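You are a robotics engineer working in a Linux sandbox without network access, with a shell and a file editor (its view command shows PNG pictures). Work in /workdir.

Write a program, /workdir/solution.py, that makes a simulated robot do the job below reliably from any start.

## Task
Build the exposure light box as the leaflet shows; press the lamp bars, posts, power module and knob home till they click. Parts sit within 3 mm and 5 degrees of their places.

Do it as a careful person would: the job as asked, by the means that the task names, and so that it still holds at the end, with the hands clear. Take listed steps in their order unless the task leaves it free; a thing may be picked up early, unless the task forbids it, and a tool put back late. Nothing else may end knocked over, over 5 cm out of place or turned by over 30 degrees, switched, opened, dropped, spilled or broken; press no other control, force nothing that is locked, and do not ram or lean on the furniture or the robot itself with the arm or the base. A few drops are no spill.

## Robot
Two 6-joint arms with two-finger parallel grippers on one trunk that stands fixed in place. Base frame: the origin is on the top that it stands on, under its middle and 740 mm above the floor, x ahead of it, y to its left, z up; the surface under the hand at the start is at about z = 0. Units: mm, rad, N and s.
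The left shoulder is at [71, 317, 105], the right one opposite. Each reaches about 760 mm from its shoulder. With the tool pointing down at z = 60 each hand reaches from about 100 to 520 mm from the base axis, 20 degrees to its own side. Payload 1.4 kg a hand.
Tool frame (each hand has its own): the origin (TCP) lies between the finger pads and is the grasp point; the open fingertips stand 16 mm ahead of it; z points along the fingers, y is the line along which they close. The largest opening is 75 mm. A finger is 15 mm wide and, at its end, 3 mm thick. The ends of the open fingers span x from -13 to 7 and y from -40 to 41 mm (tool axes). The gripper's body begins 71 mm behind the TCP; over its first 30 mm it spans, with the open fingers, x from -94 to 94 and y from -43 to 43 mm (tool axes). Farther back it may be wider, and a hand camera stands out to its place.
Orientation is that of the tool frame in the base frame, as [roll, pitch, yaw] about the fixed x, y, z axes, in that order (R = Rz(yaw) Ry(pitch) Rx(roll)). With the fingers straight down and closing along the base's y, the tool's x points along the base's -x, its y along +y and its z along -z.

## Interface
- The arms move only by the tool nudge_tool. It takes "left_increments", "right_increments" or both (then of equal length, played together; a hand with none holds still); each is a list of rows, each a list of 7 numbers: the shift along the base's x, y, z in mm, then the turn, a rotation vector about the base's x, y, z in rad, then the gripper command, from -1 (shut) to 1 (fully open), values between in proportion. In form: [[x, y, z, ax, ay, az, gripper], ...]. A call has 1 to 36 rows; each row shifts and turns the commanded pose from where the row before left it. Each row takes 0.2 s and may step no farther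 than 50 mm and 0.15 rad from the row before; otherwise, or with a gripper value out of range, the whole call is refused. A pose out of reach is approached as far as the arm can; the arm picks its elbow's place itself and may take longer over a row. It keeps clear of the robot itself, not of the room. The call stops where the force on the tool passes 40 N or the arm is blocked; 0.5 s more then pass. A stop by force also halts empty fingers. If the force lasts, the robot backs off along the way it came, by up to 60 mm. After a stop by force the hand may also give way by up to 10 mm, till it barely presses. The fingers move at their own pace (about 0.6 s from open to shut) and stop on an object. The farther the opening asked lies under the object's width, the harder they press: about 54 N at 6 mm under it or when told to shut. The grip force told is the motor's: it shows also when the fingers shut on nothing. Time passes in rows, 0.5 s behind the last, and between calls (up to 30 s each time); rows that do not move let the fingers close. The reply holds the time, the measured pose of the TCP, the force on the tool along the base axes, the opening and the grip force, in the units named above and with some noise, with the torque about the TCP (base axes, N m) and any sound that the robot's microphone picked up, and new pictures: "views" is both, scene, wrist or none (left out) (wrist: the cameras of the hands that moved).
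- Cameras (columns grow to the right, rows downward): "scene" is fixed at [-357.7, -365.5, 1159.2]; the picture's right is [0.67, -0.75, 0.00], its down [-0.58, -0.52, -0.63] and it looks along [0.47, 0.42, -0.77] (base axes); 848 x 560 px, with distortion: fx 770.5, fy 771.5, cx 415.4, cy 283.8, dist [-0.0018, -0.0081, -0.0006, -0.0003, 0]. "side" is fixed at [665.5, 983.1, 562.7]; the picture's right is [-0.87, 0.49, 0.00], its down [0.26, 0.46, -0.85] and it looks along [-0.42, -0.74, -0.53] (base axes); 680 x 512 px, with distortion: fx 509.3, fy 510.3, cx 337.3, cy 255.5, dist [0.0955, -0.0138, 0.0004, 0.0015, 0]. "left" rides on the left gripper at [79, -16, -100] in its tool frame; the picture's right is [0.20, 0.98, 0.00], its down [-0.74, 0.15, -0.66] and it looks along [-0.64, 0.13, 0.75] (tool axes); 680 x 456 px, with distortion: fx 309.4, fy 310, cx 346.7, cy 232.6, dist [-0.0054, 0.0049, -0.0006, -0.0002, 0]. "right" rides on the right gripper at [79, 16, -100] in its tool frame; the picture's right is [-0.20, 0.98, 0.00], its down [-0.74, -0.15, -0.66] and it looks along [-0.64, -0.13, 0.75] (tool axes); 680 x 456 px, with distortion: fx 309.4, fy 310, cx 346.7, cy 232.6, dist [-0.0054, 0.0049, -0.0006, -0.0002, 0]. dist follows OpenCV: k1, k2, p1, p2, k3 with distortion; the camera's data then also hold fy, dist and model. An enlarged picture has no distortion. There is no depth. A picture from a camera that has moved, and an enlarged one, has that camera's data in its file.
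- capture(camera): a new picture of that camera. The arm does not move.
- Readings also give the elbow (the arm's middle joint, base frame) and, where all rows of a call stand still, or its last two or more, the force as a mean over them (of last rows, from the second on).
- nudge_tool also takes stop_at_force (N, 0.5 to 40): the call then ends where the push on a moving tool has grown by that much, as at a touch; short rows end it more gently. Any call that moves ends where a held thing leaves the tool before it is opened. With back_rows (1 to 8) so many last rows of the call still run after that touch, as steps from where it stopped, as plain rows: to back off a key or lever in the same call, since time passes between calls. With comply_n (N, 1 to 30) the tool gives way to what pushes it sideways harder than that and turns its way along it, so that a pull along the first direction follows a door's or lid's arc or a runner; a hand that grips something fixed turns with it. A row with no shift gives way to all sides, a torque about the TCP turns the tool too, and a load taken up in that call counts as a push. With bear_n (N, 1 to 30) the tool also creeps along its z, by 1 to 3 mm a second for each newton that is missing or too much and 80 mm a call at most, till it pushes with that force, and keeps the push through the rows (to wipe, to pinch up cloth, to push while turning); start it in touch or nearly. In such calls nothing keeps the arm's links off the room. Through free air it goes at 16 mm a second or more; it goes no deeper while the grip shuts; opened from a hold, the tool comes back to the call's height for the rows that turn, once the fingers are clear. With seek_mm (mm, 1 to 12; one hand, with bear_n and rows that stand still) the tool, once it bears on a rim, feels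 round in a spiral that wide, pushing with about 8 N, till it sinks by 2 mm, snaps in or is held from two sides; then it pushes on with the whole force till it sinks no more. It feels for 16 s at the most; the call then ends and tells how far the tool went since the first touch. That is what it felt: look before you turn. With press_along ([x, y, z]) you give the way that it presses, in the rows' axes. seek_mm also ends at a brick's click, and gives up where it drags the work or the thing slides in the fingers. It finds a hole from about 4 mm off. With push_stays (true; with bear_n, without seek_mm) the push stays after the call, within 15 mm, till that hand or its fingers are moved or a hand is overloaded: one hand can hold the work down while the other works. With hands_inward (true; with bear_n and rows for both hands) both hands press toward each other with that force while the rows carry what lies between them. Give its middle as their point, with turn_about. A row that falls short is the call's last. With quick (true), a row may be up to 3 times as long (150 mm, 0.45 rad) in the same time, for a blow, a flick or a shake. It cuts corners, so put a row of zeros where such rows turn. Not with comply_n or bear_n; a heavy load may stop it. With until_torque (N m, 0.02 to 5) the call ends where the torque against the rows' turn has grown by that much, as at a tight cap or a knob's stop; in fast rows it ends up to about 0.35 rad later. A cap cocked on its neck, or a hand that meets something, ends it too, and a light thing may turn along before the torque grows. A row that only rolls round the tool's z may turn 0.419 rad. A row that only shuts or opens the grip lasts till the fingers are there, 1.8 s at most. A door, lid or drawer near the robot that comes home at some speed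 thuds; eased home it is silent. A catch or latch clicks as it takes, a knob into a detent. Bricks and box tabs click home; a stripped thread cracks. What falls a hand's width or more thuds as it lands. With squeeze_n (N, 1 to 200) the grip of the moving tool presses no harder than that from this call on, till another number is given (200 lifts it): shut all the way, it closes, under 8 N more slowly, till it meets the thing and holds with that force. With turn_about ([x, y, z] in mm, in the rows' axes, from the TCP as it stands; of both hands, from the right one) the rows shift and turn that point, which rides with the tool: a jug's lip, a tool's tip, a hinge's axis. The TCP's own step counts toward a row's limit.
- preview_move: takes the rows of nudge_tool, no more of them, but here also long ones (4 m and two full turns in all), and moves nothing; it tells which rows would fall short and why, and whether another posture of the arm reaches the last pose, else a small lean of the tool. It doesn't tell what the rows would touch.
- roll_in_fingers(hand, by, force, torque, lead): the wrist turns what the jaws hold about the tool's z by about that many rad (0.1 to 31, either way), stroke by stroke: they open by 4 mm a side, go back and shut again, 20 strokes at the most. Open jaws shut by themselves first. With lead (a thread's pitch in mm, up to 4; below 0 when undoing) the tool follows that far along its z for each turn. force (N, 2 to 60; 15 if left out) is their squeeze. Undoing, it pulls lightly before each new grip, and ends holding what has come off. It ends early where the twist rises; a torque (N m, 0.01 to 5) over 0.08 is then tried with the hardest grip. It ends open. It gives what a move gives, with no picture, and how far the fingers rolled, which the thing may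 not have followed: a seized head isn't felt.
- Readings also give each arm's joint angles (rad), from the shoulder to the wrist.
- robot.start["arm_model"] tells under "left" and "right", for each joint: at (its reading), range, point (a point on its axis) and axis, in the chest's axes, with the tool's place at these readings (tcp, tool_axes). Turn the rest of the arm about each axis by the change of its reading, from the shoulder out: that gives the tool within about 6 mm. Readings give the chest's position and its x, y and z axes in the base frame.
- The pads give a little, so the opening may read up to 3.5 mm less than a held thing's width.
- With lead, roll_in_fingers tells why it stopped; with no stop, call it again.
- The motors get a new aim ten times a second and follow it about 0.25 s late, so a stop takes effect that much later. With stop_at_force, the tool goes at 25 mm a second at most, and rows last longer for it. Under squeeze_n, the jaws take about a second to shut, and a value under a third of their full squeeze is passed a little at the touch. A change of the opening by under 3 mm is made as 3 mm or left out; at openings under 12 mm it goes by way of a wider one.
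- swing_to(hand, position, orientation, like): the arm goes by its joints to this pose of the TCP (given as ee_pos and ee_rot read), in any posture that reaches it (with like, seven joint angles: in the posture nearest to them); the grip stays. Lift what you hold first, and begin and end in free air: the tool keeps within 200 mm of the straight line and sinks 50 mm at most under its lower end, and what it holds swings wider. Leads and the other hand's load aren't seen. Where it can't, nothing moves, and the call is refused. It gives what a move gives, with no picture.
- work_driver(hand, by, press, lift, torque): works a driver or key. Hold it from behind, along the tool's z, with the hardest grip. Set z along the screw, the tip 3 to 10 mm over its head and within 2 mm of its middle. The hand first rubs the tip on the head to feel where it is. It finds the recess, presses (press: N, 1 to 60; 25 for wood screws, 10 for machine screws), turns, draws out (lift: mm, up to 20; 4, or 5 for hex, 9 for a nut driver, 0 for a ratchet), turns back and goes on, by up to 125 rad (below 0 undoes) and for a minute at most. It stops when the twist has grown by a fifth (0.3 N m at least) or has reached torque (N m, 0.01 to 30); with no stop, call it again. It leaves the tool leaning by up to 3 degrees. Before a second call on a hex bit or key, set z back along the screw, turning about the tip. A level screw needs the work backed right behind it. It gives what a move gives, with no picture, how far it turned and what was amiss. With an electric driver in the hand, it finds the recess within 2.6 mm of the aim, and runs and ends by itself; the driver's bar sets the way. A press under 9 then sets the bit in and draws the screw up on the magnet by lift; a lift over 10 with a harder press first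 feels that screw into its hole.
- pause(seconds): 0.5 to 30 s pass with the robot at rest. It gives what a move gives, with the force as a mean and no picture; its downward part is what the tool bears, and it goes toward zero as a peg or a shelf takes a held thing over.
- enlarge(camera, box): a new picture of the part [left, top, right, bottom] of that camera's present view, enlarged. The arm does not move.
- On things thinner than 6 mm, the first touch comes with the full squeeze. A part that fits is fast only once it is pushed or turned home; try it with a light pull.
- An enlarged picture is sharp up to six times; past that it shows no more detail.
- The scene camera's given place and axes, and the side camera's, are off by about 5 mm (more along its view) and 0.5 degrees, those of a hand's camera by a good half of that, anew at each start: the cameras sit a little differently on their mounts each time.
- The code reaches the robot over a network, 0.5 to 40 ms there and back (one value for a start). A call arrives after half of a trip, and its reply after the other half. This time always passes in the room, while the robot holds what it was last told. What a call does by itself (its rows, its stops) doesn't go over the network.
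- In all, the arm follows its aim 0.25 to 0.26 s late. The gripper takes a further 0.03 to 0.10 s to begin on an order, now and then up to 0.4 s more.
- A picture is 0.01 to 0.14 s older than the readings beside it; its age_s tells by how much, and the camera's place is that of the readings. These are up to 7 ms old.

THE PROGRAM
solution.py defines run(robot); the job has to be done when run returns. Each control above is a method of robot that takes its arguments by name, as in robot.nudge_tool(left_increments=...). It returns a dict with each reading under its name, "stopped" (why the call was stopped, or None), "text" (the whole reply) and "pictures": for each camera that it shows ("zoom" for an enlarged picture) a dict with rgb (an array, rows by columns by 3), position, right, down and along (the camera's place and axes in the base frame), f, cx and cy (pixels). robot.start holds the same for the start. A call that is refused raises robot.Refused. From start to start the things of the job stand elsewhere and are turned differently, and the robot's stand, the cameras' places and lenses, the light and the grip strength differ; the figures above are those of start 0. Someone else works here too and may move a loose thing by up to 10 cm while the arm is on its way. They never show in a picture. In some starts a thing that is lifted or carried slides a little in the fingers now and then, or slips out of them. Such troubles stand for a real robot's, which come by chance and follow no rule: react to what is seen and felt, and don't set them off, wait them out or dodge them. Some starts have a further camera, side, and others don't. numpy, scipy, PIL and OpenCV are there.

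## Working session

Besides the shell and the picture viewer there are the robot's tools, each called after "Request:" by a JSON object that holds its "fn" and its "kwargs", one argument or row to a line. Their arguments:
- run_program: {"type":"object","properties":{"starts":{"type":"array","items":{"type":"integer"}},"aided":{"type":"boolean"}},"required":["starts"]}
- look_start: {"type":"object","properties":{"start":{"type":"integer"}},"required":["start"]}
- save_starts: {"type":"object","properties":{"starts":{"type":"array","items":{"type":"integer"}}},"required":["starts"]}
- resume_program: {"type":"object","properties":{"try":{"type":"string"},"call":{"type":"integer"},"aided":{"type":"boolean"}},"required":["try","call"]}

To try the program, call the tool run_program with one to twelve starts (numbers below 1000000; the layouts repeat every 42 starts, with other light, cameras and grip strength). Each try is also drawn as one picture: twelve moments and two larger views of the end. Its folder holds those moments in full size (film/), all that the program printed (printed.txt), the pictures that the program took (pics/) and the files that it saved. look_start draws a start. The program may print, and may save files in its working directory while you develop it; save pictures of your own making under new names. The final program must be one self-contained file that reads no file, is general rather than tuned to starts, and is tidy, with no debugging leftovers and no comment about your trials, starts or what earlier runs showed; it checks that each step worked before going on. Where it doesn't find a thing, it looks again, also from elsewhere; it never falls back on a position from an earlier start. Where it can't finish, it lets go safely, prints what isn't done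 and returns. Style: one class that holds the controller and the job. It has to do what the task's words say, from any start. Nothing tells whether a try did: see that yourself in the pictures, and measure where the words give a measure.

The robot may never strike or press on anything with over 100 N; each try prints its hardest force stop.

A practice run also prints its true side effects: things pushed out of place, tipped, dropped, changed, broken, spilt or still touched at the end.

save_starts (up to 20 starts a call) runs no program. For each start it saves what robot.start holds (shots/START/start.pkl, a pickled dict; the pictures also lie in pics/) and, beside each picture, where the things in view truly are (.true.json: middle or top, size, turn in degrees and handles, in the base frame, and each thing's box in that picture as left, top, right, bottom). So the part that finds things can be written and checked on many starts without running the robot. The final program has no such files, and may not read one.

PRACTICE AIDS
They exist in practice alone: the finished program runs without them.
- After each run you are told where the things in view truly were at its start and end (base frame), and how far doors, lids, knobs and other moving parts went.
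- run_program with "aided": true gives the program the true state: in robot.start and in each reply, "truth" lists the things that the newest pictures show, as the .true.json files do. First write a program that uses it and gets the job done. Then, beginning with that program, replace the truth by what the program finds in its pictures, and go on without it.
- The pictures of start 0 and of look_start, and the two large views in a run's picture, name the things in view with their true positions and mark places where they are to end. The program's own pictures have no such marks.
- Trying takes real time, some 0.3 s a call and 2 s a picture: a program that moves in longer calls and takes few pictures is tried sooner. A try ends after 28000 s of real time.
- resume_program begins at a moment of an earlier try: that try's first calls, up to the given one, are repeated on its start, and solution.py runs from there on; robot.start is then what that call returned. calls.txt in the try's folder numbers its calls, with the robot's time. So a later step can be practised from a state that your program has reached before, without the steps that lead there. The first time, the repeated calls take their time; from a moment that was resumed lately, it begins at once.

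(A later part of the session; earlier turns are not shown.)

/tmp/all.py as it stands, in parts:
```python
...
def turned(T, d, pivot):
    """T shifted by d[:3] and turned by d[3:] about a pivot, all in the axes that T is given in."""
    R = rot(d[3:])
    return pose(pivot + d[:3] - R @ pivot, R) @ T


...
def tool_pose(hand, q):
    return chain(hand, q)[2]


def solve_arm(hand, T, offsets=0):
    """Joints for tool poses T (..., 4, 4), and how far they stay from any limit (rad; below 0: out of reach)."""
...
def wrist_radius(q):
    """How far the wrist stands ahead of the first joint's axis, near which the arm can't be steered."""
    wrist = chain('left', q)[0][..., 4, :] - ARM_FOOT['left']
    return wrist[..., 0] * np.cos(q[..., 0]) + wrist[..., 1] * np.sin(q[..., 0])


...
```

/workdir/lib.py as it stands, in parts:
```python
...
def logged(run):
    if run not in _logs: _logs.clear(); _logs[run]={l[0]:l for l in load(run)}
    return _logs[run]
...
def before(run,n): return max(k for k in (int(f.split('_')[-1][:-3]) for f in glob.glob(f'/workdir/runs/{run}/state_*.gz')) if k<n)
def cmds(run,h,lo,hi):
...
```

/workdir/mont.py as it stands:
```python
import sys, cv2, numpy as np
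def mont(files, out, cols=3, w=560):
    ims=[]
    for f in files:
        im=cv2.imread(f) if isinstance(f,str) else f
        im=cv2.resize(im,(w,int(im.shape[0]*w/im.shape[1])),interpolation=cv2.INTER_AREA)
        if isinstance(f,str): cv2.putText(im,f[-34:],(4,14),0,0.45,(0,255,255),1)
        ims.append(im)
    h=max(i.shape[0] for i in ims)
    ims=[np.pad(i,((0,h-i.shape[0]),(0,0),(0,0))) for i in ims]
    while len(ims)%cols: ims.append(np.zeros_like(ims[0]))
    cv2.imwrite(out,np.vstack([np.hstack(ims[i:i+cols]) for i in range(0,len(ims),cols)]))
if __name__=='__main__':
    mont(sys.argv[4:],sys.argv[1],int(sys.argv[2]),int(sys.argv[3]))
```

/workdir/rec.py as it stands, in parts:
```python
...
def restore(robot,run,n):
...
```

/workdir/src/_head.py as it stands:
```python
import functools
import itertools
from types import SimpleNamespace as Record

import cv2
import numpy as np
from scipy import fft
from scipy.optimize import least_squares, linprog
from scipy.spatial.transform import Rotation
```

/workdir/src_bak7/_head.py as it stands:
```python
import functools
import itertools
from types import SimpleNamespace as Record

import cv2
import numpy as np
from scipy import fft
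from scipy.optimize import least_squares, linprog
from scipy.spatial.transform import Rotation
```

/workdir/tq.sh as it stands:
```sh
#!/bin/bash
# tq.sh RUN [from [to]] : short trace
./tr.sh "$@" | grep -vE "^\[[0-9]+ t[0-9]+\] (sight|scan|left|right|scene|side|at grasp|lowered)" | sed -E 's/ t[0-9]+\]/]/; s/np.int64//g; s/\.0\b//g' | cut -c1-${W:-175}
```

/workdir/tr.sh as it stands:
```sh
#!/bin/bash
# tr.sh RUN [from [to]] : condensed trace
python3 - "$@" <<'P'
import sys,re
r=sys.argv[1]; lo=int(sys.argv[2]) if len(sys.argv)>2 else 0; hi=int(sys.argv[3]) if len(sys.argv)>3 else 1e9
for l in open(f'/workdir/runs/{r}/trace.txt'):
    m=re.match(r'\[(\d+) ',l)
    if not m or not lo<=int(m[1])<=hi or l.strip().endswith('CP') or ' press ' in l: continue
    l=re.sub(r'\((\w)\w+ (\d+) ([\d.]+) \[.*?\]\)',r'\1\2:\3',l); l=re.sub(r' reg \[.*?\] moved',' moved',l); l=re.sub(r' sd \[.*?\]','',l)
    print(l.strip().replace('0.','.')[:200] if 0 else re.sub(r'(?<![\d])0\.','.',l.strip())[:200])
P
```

```bash
cd /workdir && grep -n MISHAP runs/026_start44/trace.txt | cut -c1-120 | head -4; W=210 ./tq.sh 026_start44 60 430 | grep -vE "land|hold|SEATED|rack|^\[6"
```

```text
107:[239 t354] MISHAP RuntimeError(the lamp bar is not where it was)
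125:[286 t428] MISHAP RuntimeError(no arm can bring a lamp bar to its place)
136:[319 t476] MISHAP RuntimeError(no arm can bring a lamp bar to its place)
367:[921 t1290] MISHAP Traceback (most recent call last):
[76] shut 15 [-.4 -3.6 .1 -.2 -.1 -.3]
[82] plan lamp bar 1.85 [(right [ 54 33] 30 2 )]
[111] plan lamp bar 2.48 [(right [250 -122 9] 1 7.7 [0 0 0]) (right [ 18 33] 0 2.8 )]
[115] inspect lamp bar [139 -5 74 5] .93 .89 [r223:.91 s198:.98 s166:.9] moved [-.2 -.3 -.1 -1.1 .1 -] true ([-.4 -.1 ] .4 0)
[115] plan lamp bar 2.49 [(right [250 -122 9] 0 7.8 [0 0 0]) (right [ 18 33] 0 2.8 )]
[127] shut 15 [-2.3 2.1 -.5 .1 .2 ]
[134] plan lamp bar 1.23 [(right [ 18 33] 0 2.5 )]
[172] plan lamp bar 2.28 [(right [250 -78 9] 1 7.8 [0 0 0]) (right [ -18 33] 0 2.8 )]
[176] inspect lamp bar [163 1 81 2] .97 .87 [s241:.98 r238:.98 s151:.96] moved [0 0 -.1 -.3 0 -] true ([.1 .5 ] .4 0)
[176] plan lamp bar 2.29 [(right [250 -78 9] 0 7.7 [0 0 0]) (right [ -18 33] 0 2.8 )]
[188] shut 15 [-2.1 .5 -.1 -.4 .2 -.1]
[195] plan lamp bar .92 [(right [ -18 33] 0 2.9 )]
[226] plan lamp bar 3.2 [(right [474 -14 -] 30 5.7 [0 0 0]) (right [ -54 33] 30 1.5 )]
[230] inspect lamp bar [8 26 44 69] .73 .92 [s268:.92 r200:.44 s68:.88] moved [-8.2 -.6 8.7 -21.5 90.4 ] true ([.6 .6 .4] -.2 90)
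[230] plan lamp bar 18.36 [(right [466 -15 8] 10 5.8 [.1 0 ]) (right [246 -342 6] 59 .3 7) (right [246 -342 ] 0 7.8 4) (right [ -54 33] 0 2.8 )]
[239] MISHAP RuntimeError(the lamp bar is not where it was)
[242] plan lamp bar 19.58 [(right [466 -15 8] 10 5.8 [.1 0 ]) (right [187 -285 6] 59 .3 7) (right [187 -285 ] 0 7.8 4) (right [ -54 33] 0 2.8 )]
[246] inspect lamp bar [-31 -44 -21 -21] .24 .31 [s97:.17 r136:.27 s39:.33] moved [7.9 2.4 7.3 -22.1 86.6 2.3] true ([-22.4 95 -.3] 2.2 90)
[256] found lamp bar .72 .93 563.72 [ 497.59 -106.44   -.03] [-.    .06  1.  ]
[256] plan lamp bar 2.46 [(right [498 -106 -] 20 6.5 [0 0 0]) (right [ -54 33] 20 2.3 )]
[260] inspect lamp bar [23 48 61 85] .82 .92 [s270:.91 r129:.55 s90:.93] moved [-8.3 -2.3 8.4 -22.4 91.5 ] true ([1 .4 .3] .2 90)
[260] plan lamp bar 16.46 [(right [489 -109 8] 10 5.8 [.1 0 ]) (right [423 -361 6] 59 .3 7) (right [423 -361 ] 0 7.8 4) (right [ -54 33] 0 2.8 )]
[272] shut 15.3 [-6.1 -2.1 -7.2 -1.3 2.2 .4]
[286] MISHAP RuntimeError(no arm can bring a lamp bar to its place)
[289] plan lamp bar 16.08 [(right [487 -106 8] 10 6.7 [0 0 0]) (right [285 -304 6] 59 .3 7) (right [285 -304 ] 0 7.8 4) (right [ -54 33] 0 2.8 )]
[293] inspect lamp bar [96 14 49 49] .82 .93 [s269:.9 r197:.74 s83:.76] moved [-1.1 1.9 .5 -.1 .7 .2] true ([1.3 .4 .4] -.4 90)
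[293] plan lamp bar 16.49 [(right [486 -104 8] 10 5.9 [.1 0 ]) (right [285 -304 6] 59 .3 7) (right [285 -304 ] 0 7.8 4) (right [ -54 33] 0 2.8 )]
[305] shut 15.3 [-8 -3.2 -7.2 -1.3 1.6 -.3]
[319] MISHAP RuntimeError(no arm can bring a lamp bar to its place)
[322] plan lamp bar 16.05 [(right [484 -101 8] 10 6.7 [0 0 0]) (right [325 -323 6] 59 .3 7) (right [325 -323 ] 0 7.8 4) (right [ -54 33] 0 2.8 )]
[326] inspect lamp bar [29 -15 29 60] .85 .89 [s125:.97 r136:.79 s54:.72] moved [3.7 4.7 8.8 -20.8 80.6 .2] true ([2.2 .6 .9] 0 90)
[326] plan lamp bar 30.68 [(right [488 -96 17] 12 6 [0 0 0]) (right [265 -298 17] 59 .3 7) (right [266 -304 8] 0 7.8 6) (right [246 -285 6] 58 .9 7) (right [246 -285
[337] shut 15.6 [-1.1 2.1 1.4 0 -.2 -.1]
[343] plan lamp bar 21.68 [(right [10 -184 26] 59 1.3 7) (right [10 -189 17] 0 7.8 6) (right [285 -285 6] 58 .9 7) (right [285 -285 ] 0 7.8 4) (right [ -54 33] 0 2.8
[351] plan lamp bar 13 [(right [9 -185 17] 0 7.8 [0 0 0]) (right [364 -285 6] 58 .9 7) (right [364 -285 ] 0 7.8 4) (right [ -54 33] 0 2.8 )]
[355] inspect lamp bar [35 37 48 57] .68 .98 [r217:.71 s146:.67 s113:.65] moved [-.4 12.4 .3 176.3 5.6 .4] true ([.9 .7 .8] -.5 180)
[355] plan lamp bar 13.02 [(right [8 -172 17] 4 7.8 [0 0 0]) (right [344 -323 6] 58 .9 7) (right [344 -323 ] 0 7.8 4) (right [ -54 33] 0 2.8 )]
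[366] shut 15.3 [-.3 -.8 -.3 .1 0 -.1]
[372] plan lamp bar 10.02 [(right [305 -361 6] 58 2.7 7) (right [305 -361 ] 0 7.8 4) (right [ -54 33] 0 2.8 )]
[380] plan lamp bar 2.04 [(right [306 -357 ] 0 7.8 [0 0 0]) (right [ -54 33] 0 2.8 )]
[384] inspect lamp bar [26 66 52 58] .82 .9 [s244:.88 r129:.72] moved [-.5 -12.7 7.8 -88.9 13.4 ] true ([-.5 1.6 -.2] -.2 90)
[384] plan lamp bar 12.98 [(right [306 -369 8] 0 7.6 [0 0 0]) (right [384 -361 6] 58 .9 7) (right [384 -361 ] 0 7.8 4) (right [ -54 33] 0 2.8 )]
[395] shut 15 [.2 1.2 -1.2 0 .3 -.2]
[401] plan lamp bar 19.58 [(right [246 -342 8] 0 3.2 6) (right [246 -342 8] 0 7.8 6) (right [285 -361 6] 58 .9 7) (right [285 -361 ] 0 7.8 4) (right [ -54 33] 0 2.8 
[408] plan lamp bar 12.97 [(right [246 -342 8] 0 7.8 [0 0 0]) (right [364 -342 6] 58 .9 7) (right [364 -342 ] 0 7.8 4) (right [ -54 33] 0 2.8 )]
[412] inspect lamp bar [89 12 59 30] .88 .91 [s247:.91 r134:.81 s47:.97] moved [-1.2 .5 .4 -1.1 .5 -.6] true ([.3 .2 .2] -.4 90)
[412] plan lamp bar 12.96 [(right [245 -341 8] 1 7.8 [0 0 0]) (right [325 -304 6] 58 .9 7) (right [325 -304 ] 0 7.8 4) (right [ -54 33] 0 2.8 )]
[423] shut 15 [-.4 1.1 1 .3 .1 -.1]
[429] plan lamp bar 10.69 [(right [305 -342 6] 58 .8 7) (right [305 -342 ] 0 7.8 4) (right [ -54 33] 0 2.8 )]
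```

```bash
cd /workdir && W=210 ./tq.sh 026_start70 160 420 | grep -vE "land|hold|rack" | cut -c1-200
```

```text
[162] inspect lamp bar [80 -14 -8 -12] .89 .8 [l243:.97 s72:.82 s64:.67] moved [.9 .5 0 -.6 0 .3] true ([1.5 1.3 -.8] -.3 6)
[162] plan lamp bar 2.63 [(left [477 -61 5] 17 8.1 [0 0 0]) (left [ -18 33] 20 2.9 )]
[173] shut 15.2 [-1.5 1.1 .3 .2 0 .2]
[179] plan lamp bar .85 [(left [ -18 33] 20 2.3 )]
[180] travel: the left arm was stopped: stopped in row 6 (left hand): the held thing left the tool; the commanded pose is now the measured one
[180] MISHAP RuntimeError(the left arm was stopped: stopped in row 6 (left hand): the held thing left the tool; the commanded pose is now the measured one)
[182] plan lamp bar 3.25 [(left [477 -34 5] 17 9.7 [0 0 0]) (left [ -18 33] 20 2.9 )]
[186] inspect lamp bar [-8 -3 -2 -3] .07 .12 [l19:.06 s14:.11 s5:0] moved [-1.7 -3.1 -24.1 104.8 133.8 43.9] true ([-68.2 44.7 -33.6] -6 0)
[196] found lamp bar .9 .86 481.27 [545.61 -78.02  -.69] [. . 1.]
[196] plan lamp bar 3.08 [(left [546 -78 -1] 40 6.3 [0 0 0]) (left [ -18 33] 40 2 )]
[199] inspect lamp bar [78 8 31 8] .89 .83 [l240:.94 s121:.8] moved [.6 .4 .5 -.2 -.2 .1] true ([.4 .8 -.2] -.3 0)
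[199] plan lamp bar 3.07 [(left [546 -78 -] 40 6.8 [0 0 0]) (left [ -18 33] 40 2 )]
[210] shut 14.9 [-.1 2.4 .1 0 .2 .1]
[216] plan lamp bar 1.22 [(left [ -18 33] 40 1.8 )]
[251] SEATED lamp bar False [-.4 .2 1.3 .1 0 -.4]
[256] tamp left [-.2 1 -.9 .3 -.1 -.1] 3.72
[262] plan lamp bar 13.41 [(left [457 -211 6] 5 2.3 [0 0 0]) (left [-344 -323 6] 58 .9 7) (left [-344 -323 ] 10 8.5 4) (left [ -54 33] 10 3.5 )]
[262] travel: no clear way for the left arm
[266] inspect lamp bar [23 21 5 33] .83 .98 [l150:.81 s32:.97] moved [7.7 1.3 9.7 -15.4 95.4 -.1] true ([1.9 .1 -.1] -.4 90)
[266] plan lamp bar 29.75 [(right [465 -210 16] 10 6.4 [0 0 0]) (right [563 -146 17] 59 .5 7) (right [561 -151 8] 0 7.8 6) (right [187 -151 15] 58 .9 7) (left [187 -151.
[266] travel: no clear way for the right arm
[270] inspect lamp bar [33 18 10 13] .9 .97 [r110:.88 s42:.97] moved [-.4 .7 0 .2 -.2 .3] true ([1.6 .8 -.1] -.1 90)
[270] plan lamp bar 29.84 [(left [465 -209 16] 10 6.5 [0 0 0]) (left [566 -56 17] 59 .5 7) (right [561 -55 8] 0 7.8 6) (right [187 -132 15] 58 .9 7) (left [187 -132 9.
[270] travel: no clear way for the left arm
[275] inspect lamp bar [43 42 17 40] .85 .95 [l137:.79 s68:.99 s16:.82] moved [-8.7 -1.8 -7.8 14.9 -89.6 -.2] true ([1 .4 -.1] -.1 90)
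[275] plan lamp bar 12.97 [(left [456 -211 8] 1 7.5 [0 0 0]) (left [187 -170 15] 58 .9 7) (left [187 -170 9] 0 7.8 4) (left [ -54 33] 0 2.8 )]
[285] shut 15.2 [1 -1.7 -.2 .2 .1 -.1]
[290] plan lamp bar 10.29 [(left [207 -151 15] 59 1.4 7) (left [207 -151 9] 0 7.8 4) (left [ -54 33] 0 2.8 )]
[297] plan lamp bar 1.97 [(left [206 -146 9] 0 7.8 [0 0 0]) (left [ -54 33] 0 2.8 )]
[301] inspect lamp bar [23 -30 39 26] .71 .98 [s121:.57 s90:.59 l118:.96] moved [-3.2 7.1 17.2 -171.1 -54.2 .3] true ([.5 -.1 1.2] 0 90)
[301] plan lamp bar 29.91 [(left [202 -139 26] 10 8.2 [0 0 0]) (left [225 -165 26] 59 .5 7) (left [226 -170 17] 0 7.8 6) (left [246 -113 15] 58 .9 7) (left [246 -113 9
[312] shut 14.6 [-.9 .2 1.4 -.1 .2 -.2]
[318] plan lamp bar 22.12 [(left [-88 -385 17] 59 1.7 7) (left [-89 -380 8] 10 6.7 6) (left [226 -208 15] 59 .3 7) (left [226 -208 9] 0 7.8 4) (left [ -54 33] 0 2.8 
[325] plan lamp bar 13.64 [(left [-89 -386 8] 10 6.7 [0 0 0]) (left [266 -189 15] 59 .3 7) (left [266 -189 9] 0 7.8 4) (left [ -54 33] 0 2.8 )]
[329] inspect lamp bar [0 -1 -1 -4] .54 .01 [s163:.5 l130:.58] moved [-1.2 3 .7 -.2 .4 4.2] true ([.6 15.7 .7] .3 90)
[338] found lamp bar .73 .98 282.02 [ -86.35 -415.8     7.92] [ .   -1.    .01]
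[338] plan lamp bar 13.63 [(left [-86 -416 8] 10 6.6 [0 0 0]) (left [-108 -189 15] 59 .3 7) (left [-108 -189 9] 0 7.8 4) (left [ -54 33] 0 2.8 )]
[342] inspect lamp bar [58 27 46 63] .74 .99 [s225:.71 l216:.78] moved [-.2 .9 -.3 6 .8 .1] true ([.8 -.8 .5] .4 90)
[342] plan lamp bar 13.78 [(left [-87 -415 8] 12 5.7 [0 0 0]) (left [-325 -342 6] 59 .3 7) (left [-325 -342 ] 0 7.8 4) (left [ -54 33] 0 2.8 )]
[353] shut 15.5 [1 -1.5 .7 0 -.1 -.1]
[359] plan lamp bar 11.04 [(left [285 -151 15] 61 .5 7) (left [285 -151 9] 0 7.8 4) (left [ -54 33] 0 2.8 )]
[366] plan lamp bar 1.98 [(left [289 -148 9] 0 7.8 [0 0 0]) (left [ -54 33] 0 2.8 )]
[370] inspect lamp bar [-19 82 39 45] .79 .88 [s221:.93 l161:.72 s143:.64] moved [12.6 8.9 8.1 51.9 -73 .6] true ([-.7 -.1 .1] .2 90)
[370] plan lamp bar 12.91 [(left [301 -140 17] 0 7.8 [0 0 0]) (left [-69 -189 15] 58 .9 7) (left [-69 -189 9] 0 7.8 4) (left [ -54 33] 0 2.8 )]
[381] shut 15.2 [2.7 -.7 -1.8 0 .3 -.3]
[387] plan lamp bar 19.37 [(left [108 -189 17] 0 5.9 6) (left [108 -189 17] 0 7.8 6) (left [246 -94 15] 58 .9 7) (left [246 -94 9] 0 7.8 4) (left [ -54 33] 0 2.8 )
[394] plan lamp bar 12.88 [(left [108 -189 17] 0 7.8 [0 0 0]) (left [187 -170 15] 58 .9 7) (left [187 -170 9] 0 7.8 4) (left [ -54 33] 0 2.8 )]
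[398] inspect lamp bar [75 30 43 56] .77 .94 [s246:.87 s122:.73 l138:.64] moved [-1.1 .8 .1 .2 0 -.2] true ([ -.2 .1] -.4 90)
[398] plan lamp bar 12.88 [(left [107 -188 17] 0 7.9 [0 0 0]) (left [226 -170 15] 58 .9 7) (left [226 -170 9] 0 7.8 4) (left [ -54 33] 0 2.8 )]
[409] shut 14.9 [.9 .1 -.2 0 0 -.1]
[415] plan lamp bar 9.85 [(left [226 -151 15] 58 3.6 7) (left [226 -151 9] 0 7.8 4) (left [ -54 33] 0 2.8 )]
```

```bash
cd /workdir && ./tr.sh 026_start51 60 2000 | grep -B5 -A1 MISHAP | sed -E 's/ t[0-9]+\]/]/' | cut -c1-185
```

```text
[288] plan lamp bar 14.49 [(right [573.0 10.0 7.0] 9 5.9 [0 0 0]) (right [246.0 -113.0 15.0] 59 .3 7) (left [246.0 -113.0 9.0] 0 7.8 4) (left [.0 -54.0 33.0] 0 2.8 .0)]
[296] sight .62 .85 [r153:.61 s40:.8 s7:.06] moved [.1 .3 .1 -.2 .6 -.4] true ([1.6 1.7 -.7] -.1 90)
[298] at grasp [-.4   .54  1.  ]
[299] shut 15.1 [0 .3 .2 0 .1 .0]
[305] hold 15.1 [.53 .51 .56] .82 [r113:.53 s67:.81 s28:.05] moved [-4.5 -1.0 .8 -.2 .4 .3] true ([-2.1 -.2 .2] -.4 90)
[305] MISHAP RuntimeError(the lamp bar is not made out in the fingers)
[308] plan lamp bar 12.89 [(right [600.0 -75.0 6.0] 59 .3 7) (right [600.0 -75.0 .0] 50 6.9 4) (right [.0 -54.0 33.0] 50 1.9 .0)]
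--
[326] found lamp bar .82 .98 207.48 [587.55 -63.16  16.13] [ .   -.04 -1.  ]
[326] plan lamp bar 29.77 [(right [588.0 -63.0 16.0] 10 6.6 [0 0 0]) (right [564.0 -14.0 17.0] 59 .5 7) (right [561.0 -17.0 8.0] 0 7.8 6) (right [148.0 -151.0 15.0] 58 .9 7) (left [148.
[329] inspect lamp bar [27 0 21 6] .65 .98 [r247:.65 s4:.78] moved [-.5 -.2 -15.0 131.5 119.7 -1.1] true ([.4 -1.0 1.1] .6 90)
[329] plan lamp bar 3.48 [(right [587.0 -63.0 1.0] 49 7.9 [0 0 0]) (right [.0 -54.0 33.0] 50 1.9 .0)]
[337] sight .51 .63 [r174:.53 s6:0] moved [.7 1.6 .2 1.4 -.4 .1] true ([1.1 .3 1.3] .7 90)
[337] MISHAP RuntimeError(the lamp bar is not where it was)
[340] plan lamp bar 4.07 [(right [587.0 -63.0 1.0] 39 8.8 [0 0 0]) (right [.0 -54.0 33.0] 40 2.0 .0)]
[343] inspect lamp bar [13 -15 -7 -14] .6 .87 [r233:.61] moved [.1 -.1 .6 1.0 .1 -.0] true ([.5 -1.3 1.7] .6 90)
[343] plan lamp bar 4.08 [(right [587.0 -63.0 2.0] 40 8.7 [0 0 0]) (right [.0 -54.0 33.0] 40 2.0 .0)]
[351] sight .47 .93 [r184:.51 s14:.01 s9:.36] moved [-.8 1.2 .3 -1.2 -1.3 -.0] true ([-.5 .1 2.0] .5 90)
[351] MISHAP RuntimeError(the lamp bar is not where it was)
[354] plan lamp bar 4.96 [(right [587.0 -63.0 2.0] 50 3.9 [0 0 0]) (right [.0 -54.0 33.0] 50 1.9 .0)]
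--
[357] plan lamp bar 14.29 [(right [593.0 -68.0 9.0] 1 8.1 [0 0 0]) (right [482.0 -113.0 6.0] 58 .9 7) (left [482.0 -113.0 .0] 40 7.0 4) (left [.0 -54.0 33.0] 40 2.0 .0)]
[365] sight .68 .95 [r206:.71 s8:.03 s4:.68] moved [-2.5 .4 2.4 -1.3 3.2 -.2] true ([-1.3 .3 3.1] .1 90)
[367] at grasp [-.06  .9   1.33]
[368] shut 14.8 [-5.2 -1.7 4.3 .1 .1 -.1]
[374] hold 14.8 [.44 .47 .45] .72 [r125:.7 s45:.28 s47:.06] moved [-2.5 -.9 .9 -2.4 2.8 -.3] true ([-4.3 -3.8 6.0] -.4 90)
[374] MISHAP RuntimeError(the lamp bar is not made out in the fingers)
[377] plan lamp bar 12.05 [(right [600.0 40.0 6.0] 58 .9 7) (right [600.0 40.0 .0] 50 6.9 4) (right [.0 -54.0 33.0] 50 1.9 .0)]
--
[499] plan timer knob 1.43 [(left [192.0 -344.0 -.0] 10 5.0 [0 0 0]) (left [70.0 -120.0 46.0] 10 6.2 .0)]
[502] inspect timer knob [20 -16 4 -15] .86 .99 [s59:.87 s43:.88] moved [.1 .2 -.1 -.4 .4 .0] true ([.2 .4 -.2] 6.0 0)
[502] plan timer knob 1.45 [(left [192.0 -344.0 -.0] 10 4.7 [0 0 0]) (left [70.0 -120.0 46.0] 10 6.2 .0)]
[503] travel: no clear way for the left arm
[511] sight .82 .99 [s64:.81 l73:.82 s43:.87] moved [-.3 -.1 .3 .5 -.4 -.0] true ([-.2 .2 .1] 6.0 0)
[512] MISHAP RuntimeError("the left arm was stopped: row 1 (row 1: the arm would meet the robots body; short by 9.0 mm and .017 rad)")
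[515] plan timer knob 1.93 [(left [192.0 -344.0 -.0] 20 3.7 [0 0 0]) (left [70.0 -120.0 46.0] 20 5.3 .0)]
[519] inspect timer knob [36 -22 -3 -24] .85 .99 [s70:.89 l73:.79 s43:.89] moved [-.4 -.3 .3 .3 -.4 -.0] true ([-.4 0 .1] 6.0 0)
[519] plan timer knob 1.9 [(left [192.0 -345.0 .0] 20 4.2 [0 0 0]) (left [70.0 -120.0 46.0] 20 5.3 .0)]
[527] sight .79 .99 [s69:.84 l64:.69 s43:.87] moved [-.4 -.2 .2 -.6 .1 .0] true ([-.8 0 .3] 6.0 0)
[528] MISHAP RuntimeError("the left arm was stopped: row 1 (row 1: the arm would meet the robots body; short by 6.0 mm and .017 rad)")
[531] plan timer knob 1.92 [(left [192.0 -345.0 .0] 29 3.6 [0 0 0]) (left [70.0 -120.0 46.0] 30 4.5 .0)]
--
[701] plan corner post .32 [(left [-105.0 -80.0 33.0] 29 21.7 .0)]
[708] hold 19.3 [.77 .76 .76] .39 [l180:.74 s116:.81 r122:.64 s103:.91] moved [2.6 -1.2 -.1 -1.4 -.4 .7] true ([.5 1.0 .5] .9 1)
[715] hold 19.3 [.77 .77 .77] .32 [l178:.74 s114:.83 r117:.64 s103:.91] moved [.6 0 .1 0 0 -.1] true ([.6 .7 -.1] 1.1 0)
[717] land 0 [.6 .3 -5.2 .2 0 .1] 5.22 [ .5 -.5 -.6]
[718] lowered [-.2 .7 .9 .3 .3 .3] [-.3  .   3. ] 19.3
[722] MISHAP RuntimeError("the left arm was stopped: row 3 (row 3: the arm would meet the robots body; short by 4.0 mm and .017 rad)")
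[725] plan corner post .49 [(left [-105.0 -80.0 33.0] 30 15.4 .0)]
[732] hold 19.3 [.78 .79 .79] .76 [l179:.76 r174:.79 s106:.86 s84:.78] moved [-6.1 -1.1 -.7 -.4 8.8 1.3] true ([.5 1.5 -.0] .1 11)
[739] hold 19.3 [.8 .8 .8] .78 [l172:.79 r168:.8 s102:.87 s83:.78] moved [-1.7 -.3 2.4 .1 .6 .3] true ([.5 1.0 .1] .3 9)
[746] hold 19.3 [.8 .8 .8] .68 [l155:.77 r152:.75 s102:.9 s87:.81] moved [.4 -1.1 .5 -.3 .1 -.1] true ([.4 .6 .0] 1.1 5)
[748] land 0 [19.4 -26.1 15.2 1.1 -3.4 -1.5] -15.62 [-9.3 -2.4 35.8]
[751] MISHAP RuntimeError(the left arm was stopped: stopped in row 7 (left hand): the force on the tool passed its limit at 40 N (the readings are from after the stop); the commanded po
[754] plan corner post .81 [(left [-105.0 -80.0 33.0] 21 13.3 .0)]
--
[858] at grasp [-2.18 -.27 -1.71]
[859] shut 3.1 [-1.6 .7 -2.0 -.2 0 .1]
[866] hold 3.1 [.79 .79 .79] .89 [s197:.75 s221:.82 l88:.85 r7:.75] moved [2.9 0 .9 -.3 -.1 .0] true ([.0 -.3 -.3] .3 0)
[866] plan long wall 1.46 [(left [.0 80.0 93.0] 30 6.4 .0)]
[867] travel: the left arm was stopped: row 29 (row 29: joint 4 at its end (1 is at the shoulder); short by 18.0 mm and .105 rad)
[867] MISHAP RuntimeError(the left arm was stopped: row 29 (row 29: joint 4 at its end (1 is at the shoulder); short by 18.0 mm and .105 rad))
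[870] plan long wall 2.96 [(left [.0 80.0 93.0] 30 6.4 .0)]
```

```bash
cd /workdir && ./tr.sh 026_start58 60 2000 | grep -B6 -A1 MISHAP | grep -v "at grasp" | sed -E 's/ t[0-9]+\]/]/' | cut -c1-185 | (head -22; echo ...; tail -14)
```

```text
[230] inspect lamp bar [54 1 1 -2] .99 .98 [l200:.99] moved [-.3 -.6 .6 .1 .2 -.1] true ([.4 -.9 .5] .2 5)
[230] plan lamp bar 5.86 [(left [488.0 -31.0 6.0] 36 10.3 [.0 0 -.15]) (left [.0 -54.0 33.0] 40 2.0 .0)]
[236] sight .96 .93 [l171:.96] moved [-.4 .5 .6 -.4 -.3 .2] true ([.0 -.4 1.2] .4 5)
[240] shut 15.3 [-9.5 -2.6 -9.6 -.6 2.1 .4]
[245] hold 15.1 [.2 .78 .77] .26 [l61:.79] moved [5.7 2.2 13.1 .9 -1.8 -.1] true ([-3.6 -2.0 3.4] 1.0 6)
[252] MISHAP RuntimeError(no arm can bring a lamp bar to its place)
[255] plan lamp bar 4.24 [(left [488.0 -31.0 5.0] 36 2.1 [0 0 0]) (left [.0 -54.0 33.0] 40 2.0 .0)]
[257] inspect lamp bar [54 -2 0 -2] .99 .89 [l203:.99] moved [.3 1.9 .4 2.0 1.1 .1] true ([-1.1 -2.1 .5] .2 5)
[257] plan lamp bar 5.92 [(left [488.0 -29.0 5.0] 37 8.3 [.0 0 -.15]) (left [.0 -54.0 33.0] 40 2.0 .0)]
[263] sight .95 .94 [l170:.95] moved [.3 1.3 .6 .1 0 .1] true ([-.7 -.9 1.0] .3 5)
[267] shut 15.1 [-8.7 -.8 -11.5 -1.9 2.7 -.3]
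[272] hold 15.1 [.21 .23 .75] .33 [l62:.76] moved [9.9 4.9 14.7 1.6 -3.2 -.3] true ([-1.4 .3 1.9] .7 4)
[279] MISHAP RuntimeError(no arm can bring a lamp bar to its place)
[282] plan lamp bar 5.16 [(left [489.0 -29.0 5.0] 36 .5 [0 0 0]) (left [.0 -54.0 33.0] 40 2.0 .0)]
[284] inspect lamp bar [63 -5 0 -3] .95 .79 [l257:.95] moved [.1 .1 .4 2.4 1.3 .8] true ([1.0 -1.8 .4] -.8 5)
[284] plan lamp bar 5.92 [(left [489.0 -29.0 5.0] 37 9.1 [.0 0 -.15]) (left [.0 -54.0 33.0] 40 2.0 .0)]
[290] sight .96 .94 [l171:.96] moved [-.8 1.0 .5 -.2 0 .5] true ([.2 -.7 1.0] -.4 5)
[294] shut 15.3 [-8.4 -3.1 -11.5 -1.3 1.9 .2]
[299] hold 15.1 [.19 .71 .72] .31 [l68:.73] moved [5.0 2.2 15.3 1.3 -2.3 -.1] true ([-3.7 -1.7 2.6] .7 4)
[306] MISHAP RuntimeError(no arm can bring a lamp bar to its place)
[309] plan lamp bar 6.09 [(left [493.0 -29.0 5.0] 36 7.5 [.0 0 -.15]) (left [.0 -54.0 33.0] 40 2.0 .0)]
[311] inspect lamp bar [51 0 1 -2] .97 .97 [l195:.98] moved [1.5 1.8 .6 1.8 1.0 1.3] true ([-2.9 -1.9 .4] -.3 4)
...
```

```bash
cd /workdir && python3 - <<'E'
from lib import *
run='026_start51'; L=logged(run)
for n in (512,722,867): print(n,len(L[n][2]['left_increments']),L[n][3]['t']-L[n-1][3].get('t',0),[(k,v) for k,v in L[n][3].items() if 'reach' in k])
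print(L[722][3]['text'][-700:])
cmds(run,'left',718,724)
cmds(run,'left',726,751)
E
./tr.sh 026_start51 718 775 | cut -c1-170; grep -E "^\[(719|720|721) " runs/026_start51/trace.txt
```

```text
512 5 796.5 [('left hand out of reach, approached as far as the arm can', "row 1 (row 1: the arm would meet the robot's body; short by 9.0 mm and 0.017 rad)")]
722 5 1.1000000000001364 [('left hand out of reach, approached as far as the arm can', "row 3 (row 3: the arm would meet the robot's body; short by 4.0 mm and 0.017 rad)")]
867 36 1253.6 [('left hand out of reach, approached as far as the arm can', 'row 29 (row 29: joint 4 at its end (1 is at the shoulder); short by 18.0 mm and 0.105 rad)')]
nt angles: [-0.375, -0.368, 0.0, 2.386, 0.628, 1.395, -0.255]
left_elbow: [-10.0, 272.1, 351.2]
left hand out of reach, approached as far as the arm can: row 3 (row 3: the arm would meet the robot's body; short by 4.0 mm and 0.017 rad)
right_ee_pos: [272.2, 169.3, 268.3]
right_ee_rot: [2.431, 0.536, -2.749]
right_ft_force: [-0.6, 0.7, 1.2]
right_ft_torque: [-0.01, 0.02, 0.01]
right_opening: 23.0
right_finger_force: 0.0
right_joint angles: [1.002, 0.499, 0.0, 0.848, 0.981, 1.251, 0.545]
right_elbow: [138.9, -177.1, 336.9]
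left joints allow a turn about the tool's z of: [1.92, 0.0]
chest position: [-0.1, -0.1, 104.9]
chest axes: [[1.0, 0.0, 0.0002], [0.0, 1.0, 0.0002], [-0.0002, -0.0002, 1.0]]
026_start51 made up -0.28 bias [-0. -0.  0. -0.  0. -0.]
718 5 cmd [380 -353 814 618 -190 262] read [381 -364 799 628 -191 261] true [381 -365 801 630 -147 283] cmd-read [-2.2 -0.9 -6.5 -0.3 0.9 -0.1] [-0.3  0.   3. ]
719 5 cmd [377 -346 841 680 -175 255] read [378 -370 804 629 -184 259] true [379 -371 806 631 -140 282] cmd-read [-22.2 -7.8 -20.0 -2.0 6.1 0.4] [ 1.4 -0.3  7.5]
720 5 cmd [377 -334 857 714 -170 255] read [380 -374 810 626 -186 257] true [381 -375 812 628 -141 279] cmd-read [-34.5 -11.8 -28.3 -3.0 9.6 0.3] [-1.  -0.5 10.7]
721 5 cmd [377 -322 874 748 -165 255] read [370 -368 810 630 -173 253] true [371 -369 812 632 -129 275] cmd-read [-46.9 -15.3 -34.0 -4.3 12.2 0.5] [ 0.9 -0.5 13.7]
722 5 cmd [377 -311 890 781 -161 254] read [376 -367 815 629 -176 257] true [376 -368 817 631 -132 279] cmd-read [-59.4 -20.6 -39.4 -5.2 15.5 0.5] [ 1.1  0.8 14.3]
723 3 cmd [376 -367 815 629 -177 257] read [376 -367 815 629 -176 257] true [376 -368 817 631 -132 279] cmd-read [0.0 0 0.0 0 0.0 0.0] [ 1.8 -0.1 15.6]
724 6 cmd [375 -390 665 798 -176 256] read [374 -376 733 803 -172 256] true [374 -377 735 804 -128 278] cmd-read [17.2 6.5 25.2 1.6 -4.7 -0.0] [ 4.4  0.2 -1.5]
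026_start51 made up -0.28 bias [ 0.   -0.01 -0.06 -0.01 -0.    0.  ]
726 21 cmd [119 -95 348 1226 484 -1523] read [291 -402 661 1096 195 -1371] true [292 -404 663 1097 239 -1349] cmd-read [54.1 18.5 22.1 13.9 7.1 0.9] [-3.4 -0.7 11. ]
728 1 cmd [119 -95 348 1226 484 -1523] read [291 -401 661 1094 195 -1372] true [292 -402 663 1095 239 -1350] cmd-read [53.4 18.3 22.2 13.9 7.2 0.8] [-2.1 -0.8 11.5]
733 5 cmd [174 -28 337 1190 384 -1468] read [350 -329 619 1113 127 -1316] true [350 -330 621 1113 171 -1294] cmd-read [58.6 15.3 7.7 12.3 6.7 0.1] [-5.3  1.2 26. ]
734 5 cmd [132 14 295 1207 426 -1510] read [293 -299 593 1138 184 -1362] true [293 -300 595 1139 229 -1340] cmd-read [66.7 14.5 8.8 12.2 4.9 0.3] [-6.4  1.  23.7]
735 1 cmd [132 14 295 1207 426 -1510] read [294 -300 594 1137 183 -1363] true [294 -301 596 1137 227 -1341] cmd-read [66.5 14.5 8.8 12.3 5.1 0.2] [-5.4 -0.7 22.6]
740 5 cmd [112 44 275 1200 440 -1522] read [253 -269 572 1153 225 -1387] true [253 -270 574 1153 269 -1365] cmd-read [72.2 13.1 7.3 11.3 3.1 0.3] [-6.6  0.4 25.1]
741 5 cmd [98 86 233 1184 482 -1533] read [231 -238 549 1169 247 -1394] true [231 -239 551 1169 291 -1372] cmd-read [85.2 18.4 8.7 12.9 0.6 1.0] [-6.3 -2.8 25.8]
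742 1 cmd [98 86 233 1184 482 -1533] read [231 -237 549 1168 247 -1394] true [231 -238 550 1168 291 -1372] cmd-read [84.9 18.3 8.7 12.9 0.6 1.0] [-7.1 -2.8 26.7]
747 5 cmd [103 109 212 1161 503 -1536] read [233 -212 529 1176 247 -1395] true [233 -213 531 1176 291 -1373] cmd-read [92.5 23.2 9.0 14.4 -1.2 1.3] [-8.7 -3.  27.3]
748 7 cmd [104 134 233 1100 521 -1538] read [232 -206 533 1168 251 -1386] true [232 -207 535 1168 295 -1364] cmd-read [101.0 26.9 0.2 15.3 -2.4 2.2] [-9.3 -2.4 35.8]
749 4 cmd [104 120 191 1149 521 -1538] read [229 -202 522 1173 253 -1391] true [229 -203 523 1173 297 -1369] cmd-read [98.2 26.7 12.6 15.2 -2.6 2.2] [-7.7 -2.  25.9]
750 5 cmd [107 129 192 1144 521 -1535] read [230 -193 515 1175 253 -1392] true [231 -194 517 1175 297 -1370] cmd-read [97.5 27.1 9.8 15.2 -2.4 1.9] [-8.1 -2.5 28.5]
751 7 cmd [110 154 214 1082 539 -1537] read [226 -197 505 1271 259 -1371] true [226 -198 507 1270 303 -1349] cmd-read [126.8 36.7 -5.1 17.1 -8.2 3.1] [-2.9 -1.5  8.5]
[718 t1065] lowered [-.2 .7 .9 .3 .3 .3] [-.3  .   3. ] 19.3
[722 t1070] MISHAP RuntimeError("the left arm was stopped: row 3 (row 3: the arm would meet the robots body; short by 4.0 mm and .017 rad)")
[725 t1074] plan corner post .49 [(left [-105.0 -80.0 33.0] 30 15.4 .0)]
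[732 t1085] hold 19.3 [.78 .79 .79] .76 [l179:.76 r174:.79 s106:.86 s84:.78] moved [-6.1 -1.1 -.7 -.4 8.8 1.3] true ([.5 1.5 -.0] .1 11)
[739 t1090] hold 19.3 [.8 .8 .8] .78 [l172:.79 r168:.8 s102:.87 s83:.78] moved [-1.7 -.3 2.4 .1 .6 .3] true ([.5 1.0 .1] .3 9)
[746 t1096] hold 19.3 [.8 .8 .8] .68 [l155:.77 r152:.75 s102:.9 s87:.81] moved [.4 -1.1 .5 -.3 .1 -.1] true ([.4 .6 .0] 1.1 5)
[748 t1101] land 0 [19.4 -26.1 15.2 1.1 -3.4 -1.5] -15.62 [-9.3 -2.4 35.8]
[751 t1105] MISHAP RuntimeError(the left arm was stopped: stopped in row 7 (left hand): the force on the tool passed its limit at 40 N (the readings are from after the st
[754 t1109] plan corner post .81 [(left [-105.0 -80.0 33.0] 21 13.3 .0)]
[761 t1120] hold 19.3 [.74 .74 .74] .69 [l225:.63 r185:.73 s122:.84 s124:.89] moved [.4 2.0 -3.3 .8 1.3 -.2] true ([.1 .9 .4] -.1 5)
[768 t1126] hold 19.3 [.77 .77 .77] .64 [l199:.67 r179:.73 s119:.92 s113:.85] moved [.5 -.4 -.1 .1 -.3 -.1] true ([1.1 1.0 .3] .2 1)
[770 t1131] land 0 [-.5 3.7 .1 .2 -.1 -.0] -.11 [1.  .6 2.1]
[773 t1136] land 1 [-.3 1.2 -4.5 -.2 0 -.0] 4.5 [ .4  1.  -.2]
[774 t1137] lowered [-.4 1.4 1.2 -.4 -.1 -.1] [ .2 -1.4  3.7] 19.3
[719 t1066]   press 8.0 [0 -1.5 -0.5 -0.1 0.3 0.1] [ 1.4 -0.3  7.5] 
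[720 t1068]   press 12.0 [0.2 -2.3 -1.1 0 0.1 0.3] [-1.  -0.5 10.7] 
[721 t1069]   press 16.0 [1.2 -3.4 -3.1 -0.8 0.5 0.3] [ 0.9 -0.5 13.7] 
```

```bash
cd /workdir && python3 - <<'E'
from lib import *
run='026_start51'; L=logged(run)
cmds(run,'left',867,870)
cmds(run,'left',871,880)
cmds(run,'left',512,515)
cp=before(run,867); b=restore(None,run,cp); arm=b.arms['left']; T=tool_pose('left',arm.aim)
for i,r in enumerate(L[867][2]['left_increments']):
    T=turned(T,np.array(r[:6]),T[:3,3]); q,room=solve_arm('left',T)
    if 23<i<33: print(i+1,q.round(3),round(room,3),wrist_radius(q).round())
E
```

```text
026_start51 made up -0.29 bias [ 0.02 -0.02 -0.02  0.08  0.05  0.04]
867 36 cmd [-71 539 -641 1536 -522 1415] read [184 459 -747 1526 -384 1000] true [184 461 -743 1526 -339 1022] cmd-read [5.1 -122.4 -54.6 -2.7 0.5 -37.2] [2.5 1.3 2.3]
868 3 cmd [184 460 -750 1528 -384 1000] read [186 458 -746 1525 -389 1006] true [186 460 -742 1525 -344 1027] cmd-read [-0.3 -0.3 0 0.1 0.2 0.2] [ 1.1 -0.1  0.8]
026_start51 made up -0.29 bias [0. 0. 0. 0. 0. 0.]
871 10 cmd [-87 554 -614 1507 -572 1374] read [-85 562 -640 1523 -572 1380] true [-85 565 -636 1522 -527 1401] cmd-read [-1.1 -1.0 -3.1 0 0.2 0.1] [ 0.5  0.4 -0.2]
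873 1 cmd [-87 554 -614 1507 -572 1374] read [-85 562 -639 1523 -572 1380] true [-85 565 -636 1522 -527 1402] cmd-read [-1.1 -1.0 -3.0 0 0.2 0.1] [ 0.6  1.  -0.4]
878 5 cmd [-91 547 -528 1455 -551 1367] read [-94 558 -544 1476 -559 1372] true [-94 560 -541 1475 -514 1393] cmd-read [2.1 2.7 -0.2 0.4 -0.8 0.5] [0.7 0.1 0.2]
879 5 cmd [-90 550 -534 1451 -547 1368] read [-93 565 -566 1479 -564 1380] true [-93 568 -563 1478 -519 1401] cmd-read [0.4 4.0 -3.0 0.9 -0.4 0.9] [2.7 0.  1.7]
880 1 cmd [-90 550 -534 1451 -547 1368] read [-92 565 -566 1479 -564 1379] true [-92 568 -562 1477 -519 1400] cmd-read [0.3 3.7 -2.9 0.9 -0.4 0.7] [ 1.5 -1.1  1. ]
026_start51 made up -0.07 bias [ 0.01  0.01  0.   -0.01 -0.    0.01]
512 5 cmd [-1279 35 602 1020 -207 -1171] read [-1277 20 566 1078 -215 -1172] true [-1277 21 569 1075 -169 -1151] cmd-read [0.8 -0.4 -12.9 -0.3 -0.5 -0.2] [ 0.2  1.7 -0.3]
513 3 cmd [-1277 20 566 1078 -215 -1172] read [-1277 21 566 1078 -215 -1172] true [-1277 21 569 1075 -169 -1151] cmd-read [0.0 0.1 0.1 0 0.0 0.0] [-0.6 -0.1  0.5]
514 6 cmd [-1274 -24 441 1244 -215 -1169] read [-1277 -21 446 1232 -216 -1170] true [-1277 -21 450 1229 -170 -1149] cmd-read [0.4 1.2 2.1 0.2 0 0.1] [ 1.1  0.1 -1.1]
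25 [ 0.26  0.26 -0.45  1.35 -0.24  0.82] 0.188 347.0
26 [ 0.23  0.27 -0.48  1.37 -0.27  0.89] 0.163 347.0
27 [ 0.19  0.28 -0.51  1.4  -0.3   0.94] 0.139 347.0
28 [ 0.16  0.29 -0.54  1.42 -0.33  1.  ] 0.114 347.0
29 [ 0.12  0.3  -0.56  1.45 -0.36  1.06] 0.09 347.0
30 [ 0.08  0.31 -0.59  1.47 -0.39  1.12] 0.065 347.0
31 [ 0.05  0.32 -0.62  1.5  -0.42  1.18] 0.04 347.0
32 [ 0.02  0.36 -0.64  1.52 -0.45  1.24] 0.017 356.0
33 [-0.01  0.42 -0.64  1.54 -0.47  1.3 ] -0.0 372.0
```

```bash
cd /workdir && python3 - <<'E'
from lib import *
run='026_start51'; L=logged(run)
for n in sorted(int(f.split('_')[-1][:-3]) for f in glob.glob(f'runs/{run}/state_*.gz')):
    if 690<n<900: b=restore(None,run,n); print(n,b.arms['left'].bias.round(3),b.arms['right'].bias.round(3))
cmds(run,'left',774,786)
print([ (n,[v for k,v in L[n][3].items() if 'reach' in k]) for n in L if any('reach' in k for k in L[n][3])])
E
grep -E "^\[(77[5-9]|78[0-9]|79[0-9]) " runs/026_start51/trace.txt | cut -c1-150
```

```text
701 [-0.   -0.01  0.   -0.01  0.01 -0.  ] [ 0. -0.  0.  0.  0.  0.]
725 [ 0.   -0.01 -0.06 -0.01 -0.    0.  ] [-0.01  0.01 -0.02  0.01  0.01 -0.01]
754 [-0.   -0.01 -0.02  0.06  0.    0.01] [-0.    0.01 -0.01  0.    0.   -0.01]
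788 [ 0.03 -0.15  0.12 -0.04 -0.01  0.04] [-0.    0.01 -0.02  0.01  0.01 -0.01]
791 [ 0.03 -0.15  0.12 -0.04 -0.01  0.04] [ 0.01  0.   -0.01  0.01 -0.01 -0.  ]
809 [ 0.03 -0.15  0.12 -0.04 -0.01  0.04] [ 0.    0.   -0.02  0.01  0.   -0.01]
843 [-0.01 -0.17  0.18 -0.1   0.02  0.01] [ 0.    0.   -0.02  0.01  0.   -0.  ]
847 [ 0.04 -0.1   0.12 -0.04  0.02  0.07] [ 0.    0.   -0.02  0.01  0.   -0.  ]
866 [ 0.02 -0.02 -0.02  0.08  0.05  0.04] [ 0.    0.   -0.02  0.01  0.   -0.  ]
870 [0. 0. 0. 0. 0. 0.] [ 0.    0.02 -0.03  0.01  0.   -0.  ]
026_start51 made up -0.28 bias [-0.   -0.01 -0.02  0.06  0.    0.01]
774 5 cmd [435 -82 519 1233 -395 1957] read [411 65 383 1291 -389 1922] true [411 66 385 1290 -344 1944] cmd-read [-19.5 -4.0 1.4 1.4 -4.6 -0.4] [ 0.2 -1.4  3.7]
775 5 cmd [433 -53 518 1233 -380 1959] read [411 75 375 1297 -388 1920] true [412 75 377 1296 -344 1942] cmd-read [-21.4 -2.6 -4.7 1.6 -3.2 -0.8] [-0.6  0.   7.3]
776 5 cmd [433 -41 529 1222 -371 1959] read [409 80 373 1297 -385 1916] true [409 80 375 1296 -341 1939] cmd-read [-23.4 -1.9 -9.5 1.6 -2.7 -1.0] [-1.  -0.8 11.4]
777 5 cmd [433 -29 540 1211 -363 1960] read [412 85 368 1302 -384 1921] true [412 86 370 1301 -339 1943] cmd-read [-25.1 -2.3 -14.7 1.8 -2.1 -1.0] [ 0.1  0.8 14.4]
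778 5 cmd [433 -17 551 1201 -355 1960] read [408 82 377 1296 -384 1921] true [409 83 379 1295 -339 1943] cmd-read [-26.2 -0.2 -18.6 2.0 -1.3 -0.9] [-3.1  1.1 15.4]
779 6 cmd [433 -73 499 1252 -395 1957] read [410 79 376 1302 -391 1922] true [411 79 378 1301 -346 1944] cmd-read [-17.9 -3.0 5.8 1.7 -5.0 -0.5] [-0.6 -3.2 -1.4]
780 4 cmd [432 -63 490 1266 -400 1957] read [410 81 373 1305 -391 1922] true [411 82 375 1304 -346 1944] cmd-read [-18.0 -4.2 6.0 1.2 -4.6 -0.5] [-4.3 -1.9 -3.6]
781 4 cmd [432 -63 490 1266 -400 1957] read [410 89 358 1311 -392 1921] true [411 89 360 1310 -347 1943] cmd-read [-20.7 -5.3 4.3 1.2 -4.5 -0.5] [-1.5 -0.7  1. ]
782 10 cmd [427 -67 281 1476 -401 1950] read [403 77 160 1515 -391 1912] true [404 78 162 1514 -346 1935] cmd-read [-20.5 -5.1 5.0 0.9 -4.3 -0.5] [-1.  -0.1  0.2]
783 6 cmd [431 -161 267 1481 -408 1956] read [405 -7 152 1516 -394 1920] true [405 -7 154 1516 -350 1942] cmd-read [-21.0 -5.3 7.0 1.2 -4.9 -0.3] [0.7 0.4 0.3]
784 1 cmd [431 -161 267 1481 -408 1956] read [405 -7 152 1516 -394 1920] true [405 -7 154 1516 -350 1942] cmd-read [-21.0 -5.3 7.0 1.2 -4.9 -0.3] [ 0.  -0.4 -0.1]
[(512, ["row 1 (row 1: the arm would meet the robot's body; short by 9.0 mm and 0.017 rad)"]), (528, ["row 1 (row 1: the arm would meet the robot's body; short by 6.0 mm and 0.017 rad)"]), (722, ["row 3 (row 3: the arm would meet the robot's body; short by 4.0 mm and 0.017 rad)"]), (867, ['row 29 (row 29: joint 4 at its end (1 is at the shoulder); short by 18.0 mm and 0.105 rad)'])]
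[775 t1139]   press 8.0 [-0.3 0.2 -0.4 -0.5 -0.1 0.1] [-0.6  0.   7.3] 
[776 t1140]   press 12.0 [-0.4 0.7 -1.1 -0.7 0 0.2] [-1.  -0.8 11.4] 
[777 t1142]   press 16.0 [-1.5 0.7 -1.3 -1.0 0 0.1] [ 0.1  0.8 14.4] 
[778 t1143]   press 20.0 [-0.1 -0.1 -2.7 -1.0 0 -0.1] [-3.1  1.1 15.4] snap
[788 t1153] sight 0.74 0.52 [(scene 242 0.81 [0.1 0.1 -0.2]) (right 256 0.63 [0 0.1 0.0]) (left 208 0.69 [0.1 0 0.1]) (side 184 0.86 [0.1 0.1 -0.1])] 
[788 t1153] SEATED corner post True [-0.1 0.3 0.2 0.2 -0.2 0.9]
[788 t1153] CP
[788 t1153] plan corner post 1.17 [(right [395.0 -12.0 10.0] 30 20.9 [0 0 0]) (right [105.0 -80.0 33.0] 30 16.5 0.0)]
[791 t1160] inspect corner post [55] 0.78 0.81 [(right 208 0.68 [1.2 0 0.3]) (side 152 0.91 [0.0 0.1 0.0])] moved [0.5 2.1 0.3 0.1 -0.1 0.8] true ([0.
[791 t1160] CP
[791 t1160] plan corner post 1.17 [(right [395.0 -10.0 11.0] 30 21.2 [0 0 0]) (right [105.0 -80.0 33.0] 30 16.5 0.0)]
[799 t1166] sight 0.79 0.85 [(right 265 0.69 [-0.6 -0.8 0.4]) (left 220 0.82 [1.1 -1.0 -1.2]) (side 152 0.92 [0.0 0.1 -0.0])] reg [(right [0.0 0 0.0] 
```

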